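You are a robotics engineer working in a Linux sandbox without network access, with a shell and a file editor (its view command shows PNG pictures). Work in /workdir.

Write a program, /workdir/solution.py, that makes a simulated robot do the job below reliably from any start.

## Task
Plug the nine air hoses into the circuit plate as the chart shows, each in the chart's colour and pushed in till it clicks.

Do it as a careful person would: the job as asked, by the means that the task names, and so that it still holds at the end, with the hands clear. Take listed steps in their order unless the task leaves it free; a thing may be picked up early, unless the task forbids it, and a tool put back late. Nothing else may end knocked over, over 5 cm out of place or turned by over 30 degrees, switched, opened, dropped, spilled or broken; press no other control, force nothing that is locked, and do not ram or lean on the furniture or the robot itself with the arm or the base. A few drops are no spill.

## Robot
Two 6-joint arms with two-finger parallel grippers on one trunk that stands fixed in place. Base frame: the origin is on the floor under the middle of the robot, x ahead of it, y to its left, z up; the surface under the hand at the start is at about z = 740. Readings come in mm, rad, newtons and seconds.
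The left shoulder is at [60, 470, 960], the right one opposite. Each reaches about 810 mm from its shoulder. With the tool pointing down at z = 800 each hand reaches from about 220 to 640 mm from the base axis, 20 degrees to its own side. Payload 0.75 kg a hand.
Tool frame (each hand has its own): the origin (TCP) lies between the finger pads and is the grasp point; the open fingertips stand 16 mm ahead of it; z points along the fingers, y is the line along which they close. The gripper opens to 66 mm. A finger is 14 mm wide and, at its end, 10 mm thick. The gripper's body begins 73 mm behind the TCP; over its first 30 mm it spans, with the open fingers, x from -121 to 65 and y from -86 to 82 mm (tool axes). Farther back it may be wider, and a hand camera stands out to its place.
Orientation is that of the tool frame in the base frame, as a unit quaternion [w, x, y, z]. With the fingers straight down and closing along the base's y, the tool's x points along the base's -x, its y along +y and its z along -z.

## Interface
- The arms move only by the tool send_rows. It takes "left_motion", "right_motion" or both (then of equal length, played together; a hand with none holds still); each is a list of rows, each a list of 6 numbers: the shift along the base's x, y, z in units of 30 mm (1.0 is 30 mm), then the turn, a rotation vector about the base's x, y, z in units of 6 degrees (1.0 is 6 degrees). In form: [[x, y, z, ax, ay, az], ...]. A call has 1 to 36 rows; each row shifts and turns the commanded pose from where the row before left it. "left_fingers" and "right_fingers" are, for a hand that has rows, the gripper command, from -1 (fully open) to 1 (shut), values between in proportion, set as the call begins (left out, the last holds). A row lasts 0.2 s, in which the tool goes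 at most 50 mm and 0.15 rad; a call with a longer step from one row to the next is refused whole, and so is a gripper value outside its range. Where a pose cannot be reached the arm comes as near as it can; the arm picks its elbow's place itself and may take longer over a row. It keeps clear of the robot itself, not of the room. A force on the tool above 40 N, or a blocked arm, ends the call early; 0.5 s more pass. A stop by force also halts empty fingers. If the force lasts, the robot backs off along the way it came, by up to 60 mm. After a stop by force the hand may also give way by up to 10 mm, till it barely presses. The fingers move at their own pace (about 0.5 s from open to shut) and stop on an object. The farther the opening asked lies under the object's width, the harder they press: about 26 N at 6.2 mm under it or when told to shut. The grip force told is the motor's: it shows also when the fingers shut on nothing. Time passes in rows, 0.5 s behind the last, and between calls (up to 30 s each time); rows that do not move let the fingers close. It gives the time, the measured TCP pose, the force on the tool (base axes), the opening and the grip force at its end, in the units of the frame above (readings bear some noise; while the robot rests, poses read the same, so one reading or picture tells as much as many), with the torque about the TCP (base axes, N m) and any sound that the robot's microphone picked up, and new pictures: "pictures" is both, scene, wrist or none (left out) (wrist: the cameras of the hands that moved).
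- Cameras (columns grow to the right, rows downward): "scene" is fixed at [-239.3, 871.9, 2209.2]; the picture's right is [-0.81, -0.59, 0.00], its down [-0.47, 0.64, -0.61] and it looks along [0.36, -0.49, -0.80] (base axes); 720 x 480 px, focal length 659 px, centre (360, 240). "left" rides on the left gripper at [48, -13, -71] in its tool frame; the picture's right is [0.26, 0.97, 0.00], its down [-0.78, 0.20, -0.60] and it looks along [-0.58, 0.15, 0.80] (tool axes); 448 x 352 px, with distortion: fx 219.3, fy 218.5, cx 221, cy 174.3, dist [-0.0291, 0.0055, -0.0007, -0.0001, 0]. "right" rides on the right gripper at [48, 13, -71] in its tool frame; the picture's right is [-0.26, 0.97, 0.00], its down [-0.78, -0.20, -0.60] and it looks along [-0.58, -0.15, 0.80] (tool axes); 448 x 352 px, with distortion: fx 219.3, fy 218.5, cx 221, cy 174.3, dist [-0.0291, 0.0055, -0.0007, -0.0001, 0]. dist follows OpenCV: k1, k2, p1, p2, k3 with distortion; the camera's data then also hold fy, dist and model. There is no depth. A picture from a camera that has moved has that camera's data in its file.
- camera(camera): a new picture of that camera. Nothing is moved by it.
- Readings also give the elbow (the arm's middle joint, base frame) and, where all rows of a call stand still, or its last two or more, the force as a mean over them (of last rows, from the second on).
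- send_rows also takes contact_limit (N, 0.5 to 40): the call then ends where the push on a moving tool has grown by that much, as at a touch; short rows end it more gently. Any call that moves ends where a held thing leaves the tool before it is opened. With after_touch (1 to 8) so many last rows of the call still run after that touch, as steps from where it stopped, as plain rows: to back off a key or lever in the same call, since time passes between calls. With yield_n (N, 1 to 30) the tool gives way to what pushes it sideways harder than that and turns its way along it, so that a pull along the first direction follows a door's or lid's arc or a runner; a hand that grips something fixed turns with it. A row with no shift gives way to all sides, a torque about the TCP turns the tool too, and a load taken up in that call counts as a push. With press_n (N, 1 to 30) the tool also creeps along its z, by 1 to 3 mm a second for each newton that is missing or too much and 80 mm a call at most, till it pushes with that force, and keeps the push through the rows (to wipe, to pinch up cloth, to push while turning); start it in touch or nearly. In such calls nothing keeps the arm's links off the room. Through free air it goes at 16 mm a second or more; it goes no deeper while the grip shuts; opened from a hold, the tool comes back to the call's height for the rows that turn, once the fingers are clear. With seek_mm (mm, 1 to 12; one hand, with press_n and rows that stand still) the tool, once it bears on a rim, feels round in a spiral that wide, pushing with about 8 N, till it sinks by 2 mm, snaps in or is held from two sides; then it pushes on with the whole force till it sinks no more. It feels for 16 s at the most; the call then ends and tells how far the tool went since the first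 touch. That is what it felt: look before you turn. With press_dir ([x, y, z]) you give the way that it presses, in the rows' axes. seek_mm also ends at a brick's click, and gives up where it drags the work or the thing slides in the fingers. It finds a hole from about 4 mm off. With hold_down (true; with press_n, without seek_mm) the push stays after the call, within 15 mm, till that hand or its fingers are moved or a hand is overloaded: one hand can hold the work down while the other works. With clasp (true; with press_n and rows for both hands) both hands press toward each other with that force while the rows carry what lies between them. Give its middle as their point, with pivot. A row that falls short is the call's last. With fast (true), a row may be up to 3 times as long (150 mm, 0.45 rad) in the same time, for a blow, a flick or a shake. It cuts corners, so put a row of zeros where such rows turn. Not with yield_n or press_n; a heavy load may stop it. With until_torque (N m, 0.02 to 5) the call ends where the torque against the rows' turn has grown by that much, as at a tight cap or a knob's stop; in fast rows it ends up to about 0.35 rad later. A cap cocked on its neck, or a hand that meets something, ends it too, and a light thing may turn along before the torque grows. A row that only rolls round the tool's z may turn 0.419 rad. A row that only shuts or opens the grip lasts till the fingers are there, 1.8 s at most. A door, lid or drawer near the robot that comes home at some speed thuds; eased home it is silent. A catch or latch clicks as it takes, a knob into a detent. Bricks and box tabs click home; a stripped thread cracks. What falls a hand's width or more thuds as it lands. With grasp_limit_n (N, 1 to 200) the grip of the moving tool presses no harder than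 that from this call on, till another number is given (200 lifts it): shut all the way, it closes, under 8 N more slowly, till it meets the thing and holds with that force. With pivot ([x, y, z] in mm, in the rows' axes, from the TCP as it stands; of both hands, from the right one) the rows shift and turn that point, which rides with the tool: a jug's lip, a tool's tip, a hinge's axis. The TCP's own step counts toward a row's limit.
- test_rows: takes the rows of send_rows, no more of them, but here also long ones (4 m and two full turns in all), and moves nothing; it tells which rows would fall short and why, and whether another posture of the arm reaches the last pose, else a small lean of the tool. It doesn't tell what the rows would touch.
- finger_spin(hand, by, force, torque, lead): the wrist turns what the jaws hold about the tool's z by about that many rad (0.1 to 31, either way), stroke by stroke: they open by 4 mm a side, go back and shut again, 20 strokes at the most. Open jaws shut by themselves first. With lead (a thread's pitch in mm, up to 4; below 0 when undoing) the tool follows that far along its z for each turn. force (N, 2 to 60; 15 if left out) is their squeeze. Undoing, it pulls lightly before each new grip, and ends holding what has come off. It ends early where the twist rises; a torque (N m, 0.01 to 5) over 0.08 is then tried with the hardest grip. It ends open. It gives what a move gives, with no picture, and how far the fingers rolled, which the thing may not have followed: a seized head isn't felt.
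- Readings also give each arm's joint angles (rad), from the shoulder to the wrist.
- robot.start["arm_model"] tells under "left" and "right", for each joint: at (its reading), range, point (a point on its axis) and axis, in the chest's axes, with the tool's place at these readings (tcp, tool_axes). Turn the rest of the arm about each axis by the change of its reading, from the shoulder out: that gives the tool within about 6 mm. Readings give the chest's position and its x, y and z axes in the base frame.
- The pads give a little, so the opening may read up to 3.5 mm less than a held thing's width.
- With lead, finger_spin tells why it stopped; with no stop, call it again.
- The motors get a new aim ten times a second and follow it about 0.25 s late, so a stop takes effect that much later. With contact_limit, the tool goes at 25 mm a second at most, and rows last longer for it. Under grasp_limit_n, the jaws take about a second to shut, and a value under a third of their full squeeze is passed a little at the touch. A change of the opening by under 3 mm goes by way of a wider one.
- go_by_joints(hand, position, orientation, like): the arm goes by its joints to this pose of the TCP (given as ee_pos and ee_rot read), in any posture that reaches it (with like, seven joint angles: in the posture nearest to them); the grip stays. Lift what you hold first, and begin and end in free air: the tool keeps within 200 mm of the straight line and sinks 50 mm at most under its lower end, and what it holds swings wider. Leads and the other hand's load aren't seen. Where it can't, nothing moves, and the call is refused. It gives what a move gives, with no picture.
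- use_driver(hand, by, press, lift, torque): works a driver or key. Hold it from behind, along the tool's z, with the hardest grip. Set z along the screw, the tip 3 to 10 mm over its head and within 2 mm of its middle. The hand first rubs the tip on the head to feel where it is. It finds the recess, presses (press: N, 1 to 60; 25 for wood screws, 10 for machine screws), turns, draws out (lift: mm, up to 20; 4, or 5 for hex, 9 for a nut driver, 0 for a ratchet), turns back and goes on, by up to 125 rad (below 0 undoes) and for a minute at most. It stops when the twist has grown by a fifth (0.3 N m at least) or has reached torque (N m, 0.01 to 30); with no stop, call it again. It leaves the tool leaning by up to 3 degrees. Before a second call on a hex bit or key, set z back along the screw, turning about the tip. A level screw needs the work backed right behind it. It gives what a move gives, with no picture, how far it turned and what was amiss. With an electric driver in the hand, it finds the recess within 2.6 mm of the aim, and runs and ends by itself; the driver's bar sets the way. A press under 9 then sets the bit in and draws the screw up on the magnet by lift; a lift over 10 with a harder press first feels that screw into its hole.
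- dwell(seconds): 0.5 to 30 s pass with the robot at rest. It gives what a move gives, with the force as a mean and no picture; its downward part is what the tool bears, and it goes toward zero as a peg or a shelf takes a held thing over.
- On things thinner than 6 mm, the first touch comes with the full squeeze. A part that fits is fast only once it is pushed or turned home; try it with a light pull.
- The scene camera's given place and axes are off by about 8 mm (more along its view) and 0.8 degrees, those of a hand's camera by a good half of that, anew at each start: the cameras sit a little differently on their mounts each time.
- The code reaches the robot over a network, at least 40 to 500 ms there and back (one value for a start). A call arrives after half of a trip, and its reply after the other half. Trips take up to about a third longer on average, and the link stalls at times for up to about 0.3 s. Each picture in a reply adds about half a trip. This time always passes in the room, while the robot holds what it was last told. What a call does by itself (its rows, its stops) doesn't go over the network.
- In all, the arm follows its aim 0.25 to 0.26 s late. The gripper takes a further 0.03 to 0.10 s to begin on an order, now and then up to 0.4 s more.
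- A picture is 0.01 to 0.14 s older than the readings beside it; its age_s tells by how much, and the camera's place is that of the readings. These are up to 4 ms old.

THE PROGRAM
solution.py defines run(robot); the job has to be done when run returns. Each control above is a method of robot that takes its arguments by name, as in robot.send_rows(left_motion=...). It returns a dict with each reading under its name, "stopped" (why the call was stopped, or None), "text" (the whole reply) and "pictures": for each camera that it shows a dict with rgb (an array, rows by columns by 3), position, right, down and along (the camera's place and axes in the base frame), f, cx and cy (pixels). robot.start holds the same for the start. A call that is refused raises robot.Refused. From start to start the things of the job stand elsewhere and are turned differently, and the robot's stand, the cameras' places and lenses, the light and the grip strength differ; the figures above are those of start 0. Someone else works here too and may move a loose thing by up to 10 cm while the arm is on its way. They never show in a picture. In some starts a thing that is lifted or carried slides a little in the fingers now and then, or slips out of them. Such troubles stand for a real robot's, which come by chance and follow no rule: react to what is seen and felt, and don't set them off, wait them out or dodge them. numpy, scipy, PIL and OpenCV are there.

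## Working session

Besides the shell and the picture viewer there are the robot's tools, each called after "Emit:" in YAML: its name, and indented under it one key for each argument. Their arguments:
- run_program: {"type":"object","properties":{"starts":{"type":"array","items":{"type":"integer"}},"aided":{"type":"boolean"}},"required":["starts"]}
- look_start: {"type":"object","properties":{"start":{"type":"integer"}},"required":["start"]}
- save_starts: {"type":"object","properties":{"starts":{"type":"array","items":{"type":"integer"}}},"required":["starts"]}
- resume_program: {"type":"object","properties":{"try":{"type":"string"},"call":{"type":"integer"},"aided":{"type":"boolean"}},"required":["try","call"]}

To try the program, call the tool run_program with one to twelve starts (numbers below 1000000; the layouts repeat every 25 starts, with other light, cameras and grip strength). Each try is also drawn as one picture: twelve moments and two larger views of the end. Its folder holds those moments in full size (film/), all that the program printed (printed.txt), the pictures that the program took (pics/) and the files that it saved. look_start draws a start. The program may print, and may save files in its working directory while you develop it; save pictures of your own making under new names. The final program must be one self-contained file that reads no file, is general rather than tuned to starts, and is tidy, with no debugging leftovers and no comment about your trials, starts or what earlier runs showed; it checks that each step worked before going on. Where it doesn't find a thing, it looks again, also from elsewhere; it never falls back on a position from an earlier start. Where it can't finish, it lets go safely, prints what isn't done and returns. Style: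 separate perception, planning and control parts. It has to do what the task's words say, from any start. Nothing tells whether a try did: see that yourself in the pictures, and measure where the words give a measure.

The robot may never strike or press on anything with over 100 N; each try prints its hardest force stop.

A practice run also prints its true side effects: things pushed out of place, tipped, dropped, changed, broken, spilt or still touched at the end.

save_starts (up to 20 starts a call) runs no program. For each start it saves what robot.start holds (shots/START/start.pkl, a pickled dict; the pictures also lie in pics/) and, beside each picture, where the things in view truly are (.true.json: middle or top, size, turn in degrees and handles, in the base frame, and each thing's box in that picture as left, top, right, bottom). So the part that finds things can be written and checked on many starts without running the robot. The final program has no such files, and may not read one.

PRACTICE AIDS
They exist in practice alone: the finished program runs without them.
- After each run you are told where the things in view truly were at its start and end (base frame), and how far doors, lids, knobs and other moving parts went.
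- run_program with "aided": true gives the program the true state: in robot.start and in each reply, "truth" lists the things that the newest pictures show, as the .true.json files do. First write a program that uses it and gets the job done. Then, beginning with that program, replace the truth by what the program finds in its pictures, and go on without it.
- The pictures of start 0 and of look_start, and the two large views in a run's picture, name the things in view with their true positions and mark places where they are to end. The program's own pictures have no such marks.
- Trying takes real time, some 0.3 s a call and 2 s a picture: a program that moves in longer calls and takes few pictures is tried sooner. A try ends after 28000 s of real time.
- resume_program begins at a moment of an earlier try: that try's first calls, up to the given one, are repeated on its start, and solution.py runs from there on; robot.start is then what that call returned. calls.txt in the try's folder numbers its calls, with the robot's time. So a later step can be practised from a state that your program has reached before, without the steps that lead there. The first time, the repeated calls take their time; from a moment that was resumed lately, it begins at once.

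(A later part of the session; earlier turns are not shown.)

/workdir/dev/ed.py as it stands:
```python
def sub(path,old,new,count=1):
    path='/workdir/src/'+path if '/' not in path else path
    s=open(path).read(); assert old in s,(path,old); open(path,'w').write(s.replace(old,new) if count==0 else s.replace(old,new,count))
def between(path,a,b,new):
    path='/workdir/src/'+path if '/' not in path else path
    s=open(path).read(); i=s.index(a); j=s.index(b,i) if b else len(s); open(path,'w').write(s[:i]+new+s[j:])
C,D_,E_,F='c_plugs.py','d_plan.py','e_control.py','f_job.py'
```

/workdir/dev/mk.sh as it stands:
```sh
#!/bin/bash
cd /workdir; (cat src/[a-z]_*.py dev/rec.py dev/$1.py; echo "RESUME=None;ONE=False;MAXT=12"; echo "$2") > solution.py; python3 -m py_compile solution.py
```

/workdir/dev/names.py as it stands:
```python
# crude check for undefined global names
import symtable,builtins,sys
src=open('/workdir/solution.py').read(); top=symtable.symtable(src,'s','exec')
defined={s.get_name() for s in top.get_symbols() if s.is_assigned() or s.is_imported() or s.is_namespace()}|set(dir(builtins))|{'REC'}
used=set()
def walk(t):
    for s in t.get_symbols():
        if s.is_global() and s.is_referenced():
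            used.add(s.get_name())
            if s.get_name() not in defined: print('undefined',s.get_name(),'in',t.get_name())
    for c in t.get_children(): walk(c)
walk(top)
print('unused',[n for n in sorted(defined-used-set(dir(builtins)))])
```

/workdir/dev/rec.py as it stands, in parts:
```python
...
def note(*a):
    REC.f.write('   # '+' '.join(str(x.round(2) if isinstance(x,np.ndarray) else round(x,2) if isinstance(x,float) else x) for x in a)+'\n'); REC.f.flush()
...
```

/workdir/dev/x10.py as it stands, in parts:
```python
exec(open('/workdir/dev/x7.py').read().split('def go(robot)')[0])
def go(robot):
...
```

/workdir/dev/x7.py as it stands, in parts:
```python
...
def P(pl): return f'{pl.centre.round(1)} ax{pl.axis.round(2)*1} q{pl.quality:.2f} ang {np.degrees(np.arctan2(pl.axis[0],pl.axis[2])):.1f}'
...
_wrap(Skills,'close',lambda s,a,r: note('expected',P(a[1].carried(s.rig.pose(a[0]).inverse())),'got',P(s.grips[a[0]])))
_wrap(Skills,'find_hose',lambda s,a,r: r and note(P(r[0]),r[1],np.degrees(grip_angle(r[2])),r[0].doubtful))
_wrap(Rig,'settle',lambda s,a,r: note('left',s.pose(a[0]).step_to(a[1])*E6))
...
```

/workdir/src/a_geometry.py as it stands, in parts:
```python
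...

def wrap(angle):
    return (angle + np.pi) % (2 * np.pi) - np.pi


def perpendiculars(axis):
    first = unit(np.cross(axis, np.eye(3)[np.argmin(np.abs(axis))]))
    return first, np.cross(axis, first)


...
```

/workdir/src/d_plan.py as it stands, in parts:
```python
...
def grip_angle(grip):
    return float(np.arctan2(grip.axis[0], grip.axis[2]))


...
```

```bash
cd /workdir && cat > /tmp/e9.py <<'EOF'
exec(open('dev/ed.py').read())
sub('/workdir/dev/x7.py',"lambda s,a,r: r and note(P(r[0]),r[1],np.degrees(grip_angle(r[2])),r[0].doubtful))","lambda s,a,r: r[1][1] and note('PICK',r[1][0],P(r[1][1][0]),r[1][1][1],np.degrees(grip_angle(r[1][1][2])),r[1][1][0].doubtful))\n_wrap(Skills,'find_pinch',lambda s,a,r: note('PINCH',r))\n_wrap(Skills,'pull_clear')")
between('a_geometry.py',"def wrap(angle)","def perpendiculars","")
EOF
python3 /tmp/e9.py; dev/mk.sh x7 "MAXT=8"; python3 dev/names.py; rm -rf runs/00* runs/01[0-9]_*; cp -r src dev/src_027
```

```text
unused ['D', 'copy', 'run']
```

Emit:
run_program:
  starts: [77,78,80,81,82,83,84,86,87,93]

```text
start 77: the program ran to its end; ended at 1535 s after 688 calls; force stops 0; side effects: none; picture: runs/027_start77/film.png
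truly, at the start (base frame, mm): air hose middle [492.0, 298.0, 743.0]; hose plug middle [347.0, 286.0, 747.0], turned -86.0 degrees; hose plug middle [637.0, 310.0, 747.0], turned -85.0 degrees; air hose middle [412.0, 274.0, 750.0]; hose plug middle [275.0, 311.0, 747.0], turned -94.0 degrees; hose plug middle [528.0, 194.0, 750.0], turned -135.0 degrees; air hose middle [423.0, 258.0, 743.0]; hose plug middle [278.0, 256.0, 747.0], turned -89.0 degrees; hose plug middle [568.0, 260.0, 747.0], turned -89.0 degrees; air hose middle [380.0, 217.0, 743.0]; hose plug middle [259.0, 216.0, 747.0], turned -90.0 degrees; hose plug middle [500.0, 215.0, 747.0], turned -90.0 degrees; air hose middle [420.0, 170.0, 743.0]; hose plug middle [300.0, 167.0, 747.0], turned -88.0 degrees; hose plug middle [540.0, 171.0, 747.0], turned -90.0 degrees; air hose middle [533.0, -331.0, 748.0]
truly, at the end (base frame, mm): air hose middle [297.0, -93.0, 831.0]; hose plug middle [360.0, -70.0, 805.0], turned -138.0 degrees; air hose middle [314.0, 19.0, 866.0]; hose plug middle [293.0, 65.0, 805.0], turned -46.0 degrees; air hose middle [327.0, -185.0, 858.0]; hose plug middle [399.0, -242.0, 805.0], turned 3.0 degrees; hose plug middle [293.0, -112.0, 805.0], turned -3.0 degrees; air hose middle [394.0, -172.0, 870.0]; hose plug middle [398.0, -198.0, 806.0], turned -52.0 degrees; hose plug middle [374.0, -134.0, 805.0], turned 55.0 degrees; air hose middle [344.0, 3.0, 851.0]; hose plug middle [337.0, 63.0, 805.0], turned -52.0 degrees; hose plug middle [375.0, -5.0, 805.0], turned 26.0 degrees; air hose middle [429.0, -5.0, 866.0]; hose plug middle [449.0, 35.0, 805.0], turned 55.0 degrees; hose plug middle [402.0, -46.0, 805.0], turned -79.0 degrees
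400 Setback: a move has failed: stopped in row 8 (left hand): the held thing left th
688 All nine hoses are plugged in.

start 78: the program did not end by itself; ended at 978 s after 470 calls; force stops 0; side effects: air blue2 a is still touched; air blue2 b is still touched; air blue2 a does not stay where it was left; picture: runs/027_start78/film.png
truly, at the start (base frame, mm): air hose middle [447.0, 370.0, 743.0]; hose plug middle [303.0, 374.0, 747.0], turned -98.0 degrees; hose plug middle [592.0, 373.0, 747.0], turned -90.0 degrees; air hose middle [526.0, 347.0, 744.0]; hose plug middle [405.0, 425.0, 747.0], turned -128.0 degrees; hose plug middle [658.0, 288.0, 747.0], turned -113.0 degrees; air hose middle [383.0, 311.0, 743.0]; hose plug middle [239.0, 290.0, 747.0], turned -81.0 degrees; hose plug middle [527.0, 326.0, 747.0], turned -87.0 degrees; air hose middle [404.0, 225.0, 743.0]; hose plug middle [284.0, 223.0, 747.0], turned -89.0 degrees; hose plug middle [524.0, 228.0, 747.0], turned -89.0 degrees; air hose middle [385.0, 174.0, 743.0]; hose plug middle [265.0, 179.0, 747.0], turned -92.0 degrees; hose plug middle [505.0, 170.0, 747.0], turned -92.0 degrees; air hose middle [354.0, -348.0, 744.0]
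truly, at the end (base frame, mm): air hose middle [447.0, 370.0, 743.0]; hose plug middle [303.0, 374.0, 747.0], turned -98.0 degrees; hose plug middle [592.0, 373.0, 747.0], turned -90.0 degrees; air hose middle [331.0, 48.0, 1122.0]; hose plug middle [304.0, 94.0, 1193.0], turned -170.0 degrees; hose plug middle [336.0, 39.0, 979.0], turned -127.0 degrees; air hose middle [383.0, 311.0, 743.0]; hose plug middle [239.0, 290.0, 747.0], turned -81.0 degrees; hose plug middle [527.0, 326.0, 747.0], turned -87.0 degrees; air hose middle [400.0, -170.0, 869.0]; hose plug middle [375.0, -134.0, 805.0], turned -116.0 degrees; hose plug middle [398.0, -198.0, 806.0], turned 146.0 degrees; air hose middle [385.0, 174.0, 743.0]; hose plug middle [265.0, 179.0, 747.0], turned -92.0 degrees; hose plug middle [505.0, 170.0, 747.0], turned -92.0 degrees; air hose middle [443.0, -104.0, 868.0]
159 Setback: the plug has shifted in the fingers
243 Setback: a move has failed: the way is out of reach

start 80: the program ran to its end; ended at 1422 s after 595 calls; force stops 0; side effects: none; picture: runs/027_start80/film.png
truly, at the start (base frame, mm): air hose middle [492.0, 344.0, 746.0]; hose plug middle [348.0, 363.0, 747.0], turned -85.0 degrees; hose plug middle [637.0, 337.0, 747.0], turned 92.0 degrees; air hose middle [416.0, 343.0, 745.0]; hose plug middle [274.0, 334.0, 747.0], turned -93.0 degrees; hose plug middle [550.0, 396.0, 747.0], turned -62.0 degrees; air hose middle [482.0, 253.0, 743.0]; hose plug middle [337.0, 267.0, 747.0], turned -95.0 degrees; hose plug middle [627.0, 240.0, 747.0], turned -96.0 degrees; air hose middle [444.0, 237.0, 744.0]; hose plug middle [326.0, 216.0, 747.0], turned -81.0 degrees; hose plug middle [559.0, 271.0,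 748.0], turned -65.0 degrees; air hose middle [407.0, 173.0, 743.0]; hose plug middle [286.0, 169.0, 747.0], turned -88.0 degrees; hose plug middle [527.0, 176.0, 747.0], turned -88.0 degrees; air hose middle [431.0, -327.0, 743.0]
truly, at the end (base frame, mm): air hose middle [298.0, -89.0, 832.0]; hose plug middle [360.0, -69.0, 805.0], turned 131.0 degrees; hose plug middle [293.0, -70.0, 805.0], turned 97.0 degrees; air hose middle [310.0, 25.0, 877.0]; hose plug middle [293.0, 64.0, 805.0], turned -150.0 degrees; hose plug middle [293.0, -27.0, 806.0], turned 6.0 degrees; air hose middle [333.0, -188.0, 862.0]; hose plug middle [400.0, -242.0, 805.0], turned -2.0 degrees; hose plug middle [293.0, -111.0, 805.0], turned 4.0 degrees; air hose middle [398.0, -168.0, 870.0]; hose plug middle [374.0, -134.0, 805.0], turned -124.0 degrees; hose plug middle [398.0, -198.0, 806.0], turned 158.0 degrees; air hose middle [355.0, 37.0, 822.0]; hose plug middle [375.0, -6.0, 805.0], turned -137.0 degrees; hose plug middle [338.0, 62.0, 805.0], turned 147.0 degrees; air hose middle [491.0, 107.0, 871.0]
595 All nine hoses are plugged in.

start 81: the program ran to its end; ended at 1145 s after 575 calls; force stops 0; side effects: none; picture: runs/027_start81/film.png
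truly, at the start (base frame, mm): air hose middle [494.0, 316.0, 743.0]; hose plug middle [351.0, 343.0, 747.0], turned -101.0 degrees; hose plug middle [637.0, 291.0, 747.0], turned -100.0 degrees; air hose middle [495.0, 259.0, 744.0]; hose plug middle [364.0, 321.0, 747.0], turned -116.0 degrees; hose plug middle [631.0, 207.0, 747.0], turned -108.0 degrees; air hose middle [376.0, 289.0, 743.0]; hose plug middle [234.0, 319.0, 747.0], turned -102.0 degrees; hose plug middle [518.0, 259.0, 747.0], turned -102.0 degrees; air hose middle [409.0, 225.0, 743.0]; hose plug middle [289.0, 225.0, 747.0], turned -90.0 degrees; hose plug middle [529.0, 225.0, 747.0], turned -90.0 degrees; air hose middle [380.0, 186.0, 743.0]; hose plug middle [260.0, 186.0, 747.0], turned -90.0 degrees; hose plug middle [500.0, 187.0, 747.0], turned -90.0 degrees; air hose middle [489.0, -350.0, 743.0]
truly, at the end (base frame, mm): air hose middle [338.0, -191.0, 862.0]; hose plug middle [400.0, -242.0, 805.0], turned 1.0 degrees; hose plug middle [293.0, -113.0, 805.0], turned 4.0 degrees; air hose middle [301.0, -96.0, 837.0]; hose plug middle [293.0, -70.0, 805.0], turned -178.0 degrees; hose plug middle [360.0, -69.0, 805.0], turned 79.0 degrees; air hose middle [306.0, 18.0, 879.0]; hose plug middle [293.0, 64.0, 805.0], turned -173.0 degrees; hose plug middle [293.0, -28.0, 805.0], turned 9.0 degrees; air hose middle [417.0, -156.0, 837.0]; hose plug middle [374.0, -134.0, 805.0], turned -116.0 degrees; hose plug middle [400.0, -198.0, 805.0], turned -72.0 degrees; air hose middle [362.0, 35.0, 825.0]; hose plug middle [375.0, -6.0, 805.0], turned -145.0 degrees; hose plug middle [337.0, 62.0, 805.0], turned 100.0 degrees; air hose middle [499.0, -38.0, 870.0]
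575 All nine hoses are plugged in.

start 82: the program ran to its end; ended at 1094 s after 565 calls; force stops 0; side effects: none; picture: runs/027_start82/film.png
truly, at the start (base frame, mm): air hose middle [515.0, 292.0, 743.0]; hose plug middle [370.0, 287.0, 747.0], turned -91.0 degrees; hose plug middle [660.0, 301.0, 747.0], turned -88.0 degrees; air hose middle [426.0, 300.0, 743.0]; hose plug middle [288.0, 255.0, 747.0], turned -72.0 degrees; hose plug middle [564.0, 344.0, 747.0], turned -72.0 degrees; air hose middle [526.0, 214.0, 743.0]; hose plug middle [382.0, 229.0, 747.0], turned -96.0 degrees; hose plug middle [671.0, 199.0, 747.0], turned -96.0 degrees; air hose middle [437.0, 180.0, 743.0]; hose plug middle [317.0, 173.0, 747.0], turned -87.0 degrees; hose plug middle [557.0, 187.0, 747.0], turned -87.0 degrees; air hose middle [464.0, 138.0, 743.0]; hose plug middle [344.0, 140.0, 747.0], turned -91.0 degrees; hose plug middle [584.0, 135.0, 747.0], turned -91.0 degrees; air hose middle [409.0, -378.0, 743.0]
truly, at the end (base frame, mm): air hose middle [385.0, -142.0, 870.0]; hose plug middle [342.0, -119.0, 805.0], turned 158.0 degrees; hose plug middle [410.0, -120.0, 805.0], turned 141.0 degrees; air hose middle [397.0, -231.0, 869.0]; hose plug middle [448.0, -292.0, 805.0], turned -45.0 degrees; hose plug middle [342.0, -162.0, 805.0], turned 49.0 degrees; air hose middle [348.0, -48.0, 880.0]; hose plug middle [342.0, -77.0, 805.0], turned -112.0 degrees; hose plug middle [343.0, 13.0, 805.0], turned 28.0 degrees; air hose middle [410.0, -30.0, 862.0]; hose plug middle [386.0, 14.0, 806.0], turned -123.0 degrees; hose plug middle [425.0, -56.0, 805.0], turned 49.0 degrees; air hose middle [408.0, -227.0, 838.0]; hose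 plug middle [425.0, -185.0, 805.0], turned 131.0 degrees; hose plug middle [449.0, -248.0, 806.0], turned -105.0 degrees; air hose middle [548.0, -92.0, 870.0]
565 All nine hoses are plugged in.

start 83: the program ran to its end; ended at 482 s after 235 calls; force stops 1, the hardest at 40 N; side effects: air red2 a is still touched; picture: runs/027_start83/film.png
truly, at the start (base frame, mm): air hose middle [547.0, 321.0, 743.0]; hose plug middle [402.0, 328.0, 747.0], turned -93.0 degrees; hose plug middle [692.0, 313.0, 747.0], turned -93.0 degrees; air hose middle [501.0, 274.0, 743.0]; hose plug middle [356.0, 290.0, 747.0], turned -96.0 degrees; hose plug middle [645.0, 258.0, 747.0], turned -96.0 degrees; air hose middle [490.0, 232.0, 743.0]; hose plug middle [346.0, 246.0, 747.0], turned -96.0 degrees; hose plug middle [635.0, 218.0, 747.0], turned -96.0 degrees; air hose middle [464.0, 198.0, 743.0]; hose plug middle [344.0, 212.0, 747.0], turned -97.0 degrees; hose plug middle [583.0, 184.0, 747.0], turned -97.0 degrees; air hose middle [460.0, 145.0, 743.0]; hose plug middle [340.0, 153.0, 747.0], turned -94.0 degrees; hose plug middle [580.0, 137.0, 747.0], turned -94.0 degrees; air hose middle [452.0, -356.0, 743.0]
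truly, at the end (base frame, mm): air hose middle [547.0, 321.0, 743.0]; hose plug middle [402.0, 328.0, 747.0], turned -93.0 degrees; hose plug middle [692.0, 313.0, 747.0], turned -93.0 degrees; air hose middle [501.0, 274.0, 743.0]; hose plug middle [356.0, 290.0, 747.0], turned -96.0 degrees; hose plug middle [645.0, 258.0, 747.0], turned -96.0 degrees; air hose middle [490.0, 232.0, 743.0]; hose plug middle [346.0, 246.0, 747.0], turned -96.0 degrees; hose plug middle [635.0, 218.0, 747.0], turned -96.0 degrees; air hose middle [464.0, 198.0, 743.0]; hose plug middle [344.0, 212.0, 747.0], turned -97.0 degrees; hose plug middle [583.0, 184.0, 747.0], turned -97.0 degrees; air hose middle [460.0, 145.0, 743.0]; hose plug middle [340.0, 153.0, 747.0], turned -94.0 degrees; hose plug middle [580.0, 137.0, 747.0], turned -94.0 degrees; air hose middle [452.0, -356.0, 743.0]
189 Setback: a move has failed: stopped in row 3 (left hand): the force on the tool 
204 Setback: the hanging plug is not in view
222 Setback: no way found to reach B1
225 Setback: no way found to reach B1
227 Setback: no way found to reach B1
229 Setback: no way found to reach B1
231 Setback: no way found to reach B1
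233 Setback: no way found to reach B1
235 Setback: no way found to reach B1

start 84: the program ran to its end; ended at 1281 s after 527 calls; force stops 0; side effects: none; picture: runs/027_start84/film.png
truly, at the start (base frame, mm): air hose middle [547.0, 399.0, 743.0]; hose plug middle [402.0, 411.0, 747.0], turned -95.0 degrees; hose plug middle [692.0, 387.0, 747.0], turned -95.0 degrees; air hose middle [502.0, 307.0, 743.0]; hose plug middle [357.0, 308.0, 747.0], turned -90.0 degrees; hose plug middle [648.0, 305.0, 747.0], turned -91.0 degrees; air hose middle [459.0, 272.0, 743.0]; hose plug middle [313.0, 269.0, 747.0], turned -89.0 degrees; hose plug middle [604.0, 274.0, 747.0], turned -89.0 degrees; air hose middle [445.0, 213.0, 743.0]; hose plug middle [325.0, 212.0, 747.0], turned -90.0 degrees; hose plug middle [565.0, 214.0, 747.0], turned -90.0 degrees; air hose middle [518.0, 193.0, 743.0]; hose plug middle [398.0, 199.0, 747.0], turned -93.0 degrees; hose plug middle [638.0, 187.0, 747.0], turned -93.0 degrees; air hose middle [492.0, -336.0, 743.0]
truly, at the end (base frame, mm): air hose middle [360.0, 5.0, 877.0]; hose plug middle [343.0, 64.0, 805.0], turned -147.0 degrees; air hose middle [382.0, -101.0, 870.0]; hose plug middle [342.0, -69.0, 805.0], turned -111.0 degrees; hose plug middle [410.0, -70.0, 805.0], turned 49.0 degrees; air hose middle [386.0, -187.0, 864.0]; hose plug middle [448.0, -242.0, 805.0], turned -56.0 degrees; hose plug middle [343.0, -111.0, 805.0], turned 11.0 degrees; air hose middle [447.0, -173.0, 870.0]; hose plug middle [448.0, -198.0, 805.0], turned -63.0 degrees; hose plug middle [425.0, -134.0, 805.0], turned 52.0 degrees; air hose middle [423.0, 49.0, 847.0]; hose plug middle [425.0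, -5.0, 805.0], turned -130.0 degrees; hose plug middle [387.0, 64.0, 806.0], turned 94.0 degrees; air hose middle [491.0, -12.0, 866.0]; hose plug middle [499.0, 35.0, 805.0], turned -132.0 degrees
527 All nine hoses are plugged in.

start 86: the program ran to its end; ended at 1762 s after 777 calls; force stops 0; side effects: none; picture: runs/027_start86/film.png
truly, at the start (base frame, mm): air hose middle [543.0, 291.0, 743.0]; hose plug middle [405.0, 336.0, 747.0], turned -108.0 degrees; hose plug middle [681.0, 246.0, 747.0], turned -108.0 degrees; air hose middle [500.0, 360.0, 743.0]; hose plug middle [363.0, 409.0, 747.0], turned -109.0 degrees; hose plug middle [636.0, 312.0, 747.0], turned -110.0 degrees; air hose middle [377.0, 273.0, 743.0]; hose plug middle [232.0, 288.0, 747.0], turned -96.0 degrees; hose plug middle [521.0, 259.0, 747.0], turned -96.0 degrees; air hose middle [393.0, 211.0, 743.0]; hose plug middle [273.0, 210.0, 747.0], turned -90.0 degrees; hose plug middle [514.0, 211.0, 747.0], turned -90.0 degrees; air hose middle [401.0, 180.0, 743.0]; hose plug middle [281.0, 180.0, 747.0], turned -90.0 degrees; hose plug middle [521.0, 180.0, 747.0], turned -90.0 degrees; air hose middle [504.0, -321.0, 743.0]
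truly, at the end (base frame, mm): air hose middle [336.0, -183.0, 868.0]; hose plug middle [400.0, -242.0, 806.0], turned -144.0 degrees; air hose middle [314.0, 20.0, 876.0]; hose plug middle [293.0, 64.0, 806.0], turned -151.0 degrees; hose plug middle [293.0, -28.0, 805.0], turned 19.0 degrees; air hose middle [314.0, -103.0, 855.0]; hose plug middle [360.0, -70.0, 805.0], turned -77.0 degrees; hose plug middle [293.0, -69.0, 805.0], turned 6.0 degrees; air hose middle [395.0, -172.0, 870.0]; hose plug middle [399.0, -197.0, 805.0], turned -68.0 degrees; hose plug middle [373.0, -134.0, 805.0], turned 64.0 degrees; air hose middle [368.0, 45.0, 844.0]; hose plug middle [375.0, -6.0, 805.0], turned -136.0 degrees; hose plug middle [337.0, 63.0, 806.0], turned 116.0 degrees; air hose middle [437.0, -16.0, 866.0]; hose plug middle [402.0, -45.0, 805.0], turned -114.0 degrees
103 Setback: the plug has shifted in the fingers
176 Setback: the fingers have missed the plug
339 Setback: the plug does not click into B1
777 All nine hoses are plugged in.

start 87: the program ran to its end; ended at 2113 s after 853 calls; force stops 0; side effects: none; picture: runs/027_start87/film.png
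truly, at the start (base frame, mm): air hose middle [442.0, 385.0, 743.0]; hose plug middle [297.0, 372.0, 747.0], turned -85.0 degrees; hose plug middle [587.0, 398.0, 747.0], turned -85.0 degrees; air hose middle [530.0, 338.0, 743.0]; hose plug middle [388.0, 306.0, 747.0], turned -81.0 degrees; hose plug middle [670.0, 376.0, 747.0], turned -75.0 degrees; air hose middle [445.0, 297.0, 743.0]; hose plug middle [300.0, 290.0, 747.0], turned -87.0 degrees; hose plug middle [590.0, 305.0, 747.0], turned -87.0 degrees; air hose middle [465.0, 251.0, 743.0]; hose plug middle [345.0, 242.0, 747.0], turned -86.0 degrees; hose plug middle [585.0, 260.0, 747.0], turned -86.0 degrees; air hose middle [353.0, 185.0, 743.0]; hose plug middle [233.0, 194.0, 747.0], turned -94.0 degrees; hose plug middle [473.0, 175.0, 747.0], turned -94.0 degrees; air hose middle [490.0, -382.0, 744.0]
truly, at the end (base frame, mm): air hose middle [308.0, 21.0, 879.0]; hose plug middle [292.0, 64.0, 806.0], turned -158.0 degrees; hose plug middle [293.0, -28.0, 805.0], turned 34.0 degrees; air hose middle [335.0, -180.0, 869.0]; hose plug middle [293.0, -112.0, 805.0], turned 155.0 degrees; hose plug middle [399.0, -242.0, 806.0], turned -135.0 degrees; air hose middle [257.0, -149.0, 827.0]; hose plug middle [309.0, -190.0, 765.0], turned -71.0 degrees; hose plug middle [293.0, -69.0, 806.0], turned 2.0 degrees; air hose middle [396.0, -168.0, 871.0]; hose plug middle [374.0, -135.0, 805.0], turned -116.0 degrees; hose plug middle [400.0, -198.0, 805.0], turned -126.0 degrees; air hose middle [354.0, 14.0, 865.0]; hose plug middle [375.0, -5.0, 805.0], turned -162.0 degrees; hose plug middle [337.0, 64.0, 805.0], turned 107.0 degrees; air hose middle [427.0, -112.0, 868.0]
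406 Setback: the plug has shifted in the fingers
601 Setback: no way found to take the loose blue hose
637 Setback: no way found to take the loose blue hose
673 Setback: no way found to take the loose blue hose
709 Setback: no way found to take the loose blue hose
745 Setback: no way found to take the loose blue hose
781 Setback: no way found to take the loose blue hose
817 Setback: no way found to take the loose blue hose
853 Setback: no way found to take the loose blue hose

start 93: the program ran to its end; ended at 1248 s after 547 calls; force stops 0; side effects: none; picture: runs/027_start93/film.png
truly, at the start (base frame, mm): air hose middle [590.0, 353.0, 743.0]; hose plug middle [468.0, 430.0, 747.0], turned -124.0 degrees; hose plug middle [726.0, 318.0, 747.0], turned -85.0 degrees; air hose middle [484.0, 356.0, 744.0]; hose plug middle [345.0, 316.0, 747.0], turned -76.0 degrees; hose plug middle [625.0, 388.0, 747.0], turned -83.0 degrees; air hose middle [548.0, 251.0, 744.0]; hose plug middle [405.0, 278.0, 747.0], turned -97.0 degrees; hose plug middle [692.0, 238.0, 747.0], turned -87.0 degrees; air hose middle [513.0, 256.0, 743.0]; hose plug middle [399.0, 220.0, 747.0], turned -77.0 degrees; hose plug middle [627.0, 290.0, 747.0], turned -79.0 degrees; air hose middle [465.0, 182.0, 743.0]; hose plug middle [346.0, 168.0, 747.0], turned -83.0 degrees; hose plug middle [585.0, 196.0, 747.0], turned -83.0 degrees; air hose middle [459.0, -311.0, 743.0]
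truly, at the end (base frame, mm): air hose middle [392.0, 8.0, 882.0]; hose plug middle [392.0, -28.0, 805.0], turned -75.0 degrees; hose plug middle [394.0, 63.0, 805.0], turned 17.0 degrees; air hose middle [450.0, -180.0, 870.0]; hose plug middle [498.0, -241.0, 806.0], turned -63.0 degrees; hose plug middle [392.0, -112.0, 805.0], turned 72.0 degrees; air hose middle [436.0, -93.0, 869.0]; hose plug middle [392.0, -69.0, 805.0], turned -174.0 degrees; hose plug middle [460.0, -70.0, 806.0], turned 144.0 degrees; air hose middle [496.0, -169.0, 871.0]; hose plug middle [475.0, -134.0, 805.0], turned -130.0 degrees; hose plug middle [498.0, -197.0, 805.0], turned 168.0 degrees; air hose middle [464.0, 47.0, 839.0]; hose plug middle [475.0, -6.0, 805.0], turned -124.0 degrees; hose plug middle [437.0, 63.0, 805.0], turned 155.0 degrees; air hose middle [541.0, -12.0, 866.0]
547 All nine hoses are plugged in.
```

```bash
cd /workdir; ls; ls runs | tail -30; wc -l src/*; cat dev/mk.sh; cat dev/x7.py; cat dev/lg.sh
```

```text
__pycache__
dev
pics
runs
shots
solution.py
src
start0
v
021_start54
021_start59
022_start50
023_start51
023_start52
023_start55
023_start57
023_start58
023_start59
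023_start60
023_start68
023_start73
023_start75
024_start76
024_start77
024_start79
025_start76
025_start77
025_start79
026_start77
027_start77
027_start78
027_start80
027_start81
027_start82
027_start83
027_start84
027_start86
027_start87
027_start93
   233 src/a_geometry.py
   284 src/b_ports.py
   255 src/c_plugs.py
   633 src/d_plan.py
   246 src/e_control.py
   611 src/f_job.py
  2262 total
#!/bin/bash
cd /workdir; (cat src/[a-z]_*.py dev/rec.py dev/$1.py; echo "RESUME=None;ONE=False;MAXT=12"; echo "$2") > solution.py; python3 -m py_compile solution.py
E6=np.array([1,1,1,57,57,57])
def P(pl): return f'{pl.centre.round(1)} ax{pl.axis.round(2)*1} q{pl.quality:.2f} ang {np.degrees(np.arctan2(pl.axis[0],pl.axis[2])):.1f}'
def _wrap(cls,name,after=None):
    f=getattr(cls,name)
    def g(self,*a,**k):
        note('>>',name,*[x for x in a if isinstance(x,(str,tuple))]); r=f(self,*a,**k)
        if after: after(self,a,r)
        return r
    setattr(cls,name,g)
for _n in ('survey','pick','hand_over','let_go','pass_on','bring_first','bring_second','plug_in','regroup','retrieve','review','begin'): _wrap(Skills,_n)
_wrap(Skills,'close',lambda s,a,r: note('expected',P(a[1].carried(s.rig.pose(a[0]).inverse())),'got',P(s.grips[a[0]])))
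_wrap(Skills,'find_hose',lambda s,a,r: r[1][1] and note('PICK',r[1][0],P(r[1][1][0]),r[1][1][1],np.degrees(grip_angle(r[1][1][2])),r[1][1][0].doubtful))
_wrap(Skills,'find_pinch',lambda s,a,r: note('PINCH',r))
_wrap(Skills,'pull_clear')
_wrap(Rig,'settle',lambda s,a,r: note('left',s.pose(a[0]).step_to(a[1])*E6))
def save(job,name):
    sk=job.skills; checkpoint(sk.rig,name,state={k:v for k,v in sk.__dict__.items() if k not in('rig','random')},roles=job.roles)
def reload(robot,path):
    d=restore(path); job=Job(robot); job.skills.rig=d['rig']; job.skills.__dict__.update(d['state']); job.roles=d['roles']; d['rig'].__dict__.setdefault('adrift',set()); return job
class Enough(Exception): pass
_step=Job.step
def _step2(self):
    save(self,str(REC.n)); _step(self)
Job.step=_step2
_print=print; _count=[0]
def print(*a):
    note('TROUBLE' if 'Setback' in a[0] else 'PRINT',*a); _print(REC.n,a[0][:80]); _count[0]+='Setback' in a[0]
    if _count[0]>MAXT: raise Enough()
def go(robot):
    try:
        if RESUME:
            job=reload(robot,RESUME); job.prepare=lambda: None
            if ONE: job.connect(job.skills.colour,job.skills.ports); save(job,str(REC.n)); return
        else: job=Job(robot)
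        job.run(); save(job,str(REC.n))
    except Enough: pass
def run(robot): harness(go,robot)
#!/bin/bash
# brief log
grep -E "${2:-TROUBLE|SEATED|Traceback|Error|stopped|reach|heard.: .(pop|thud)|real}" /workdir/runs/$1/log.txt | cut -c1-${3:-170}
```

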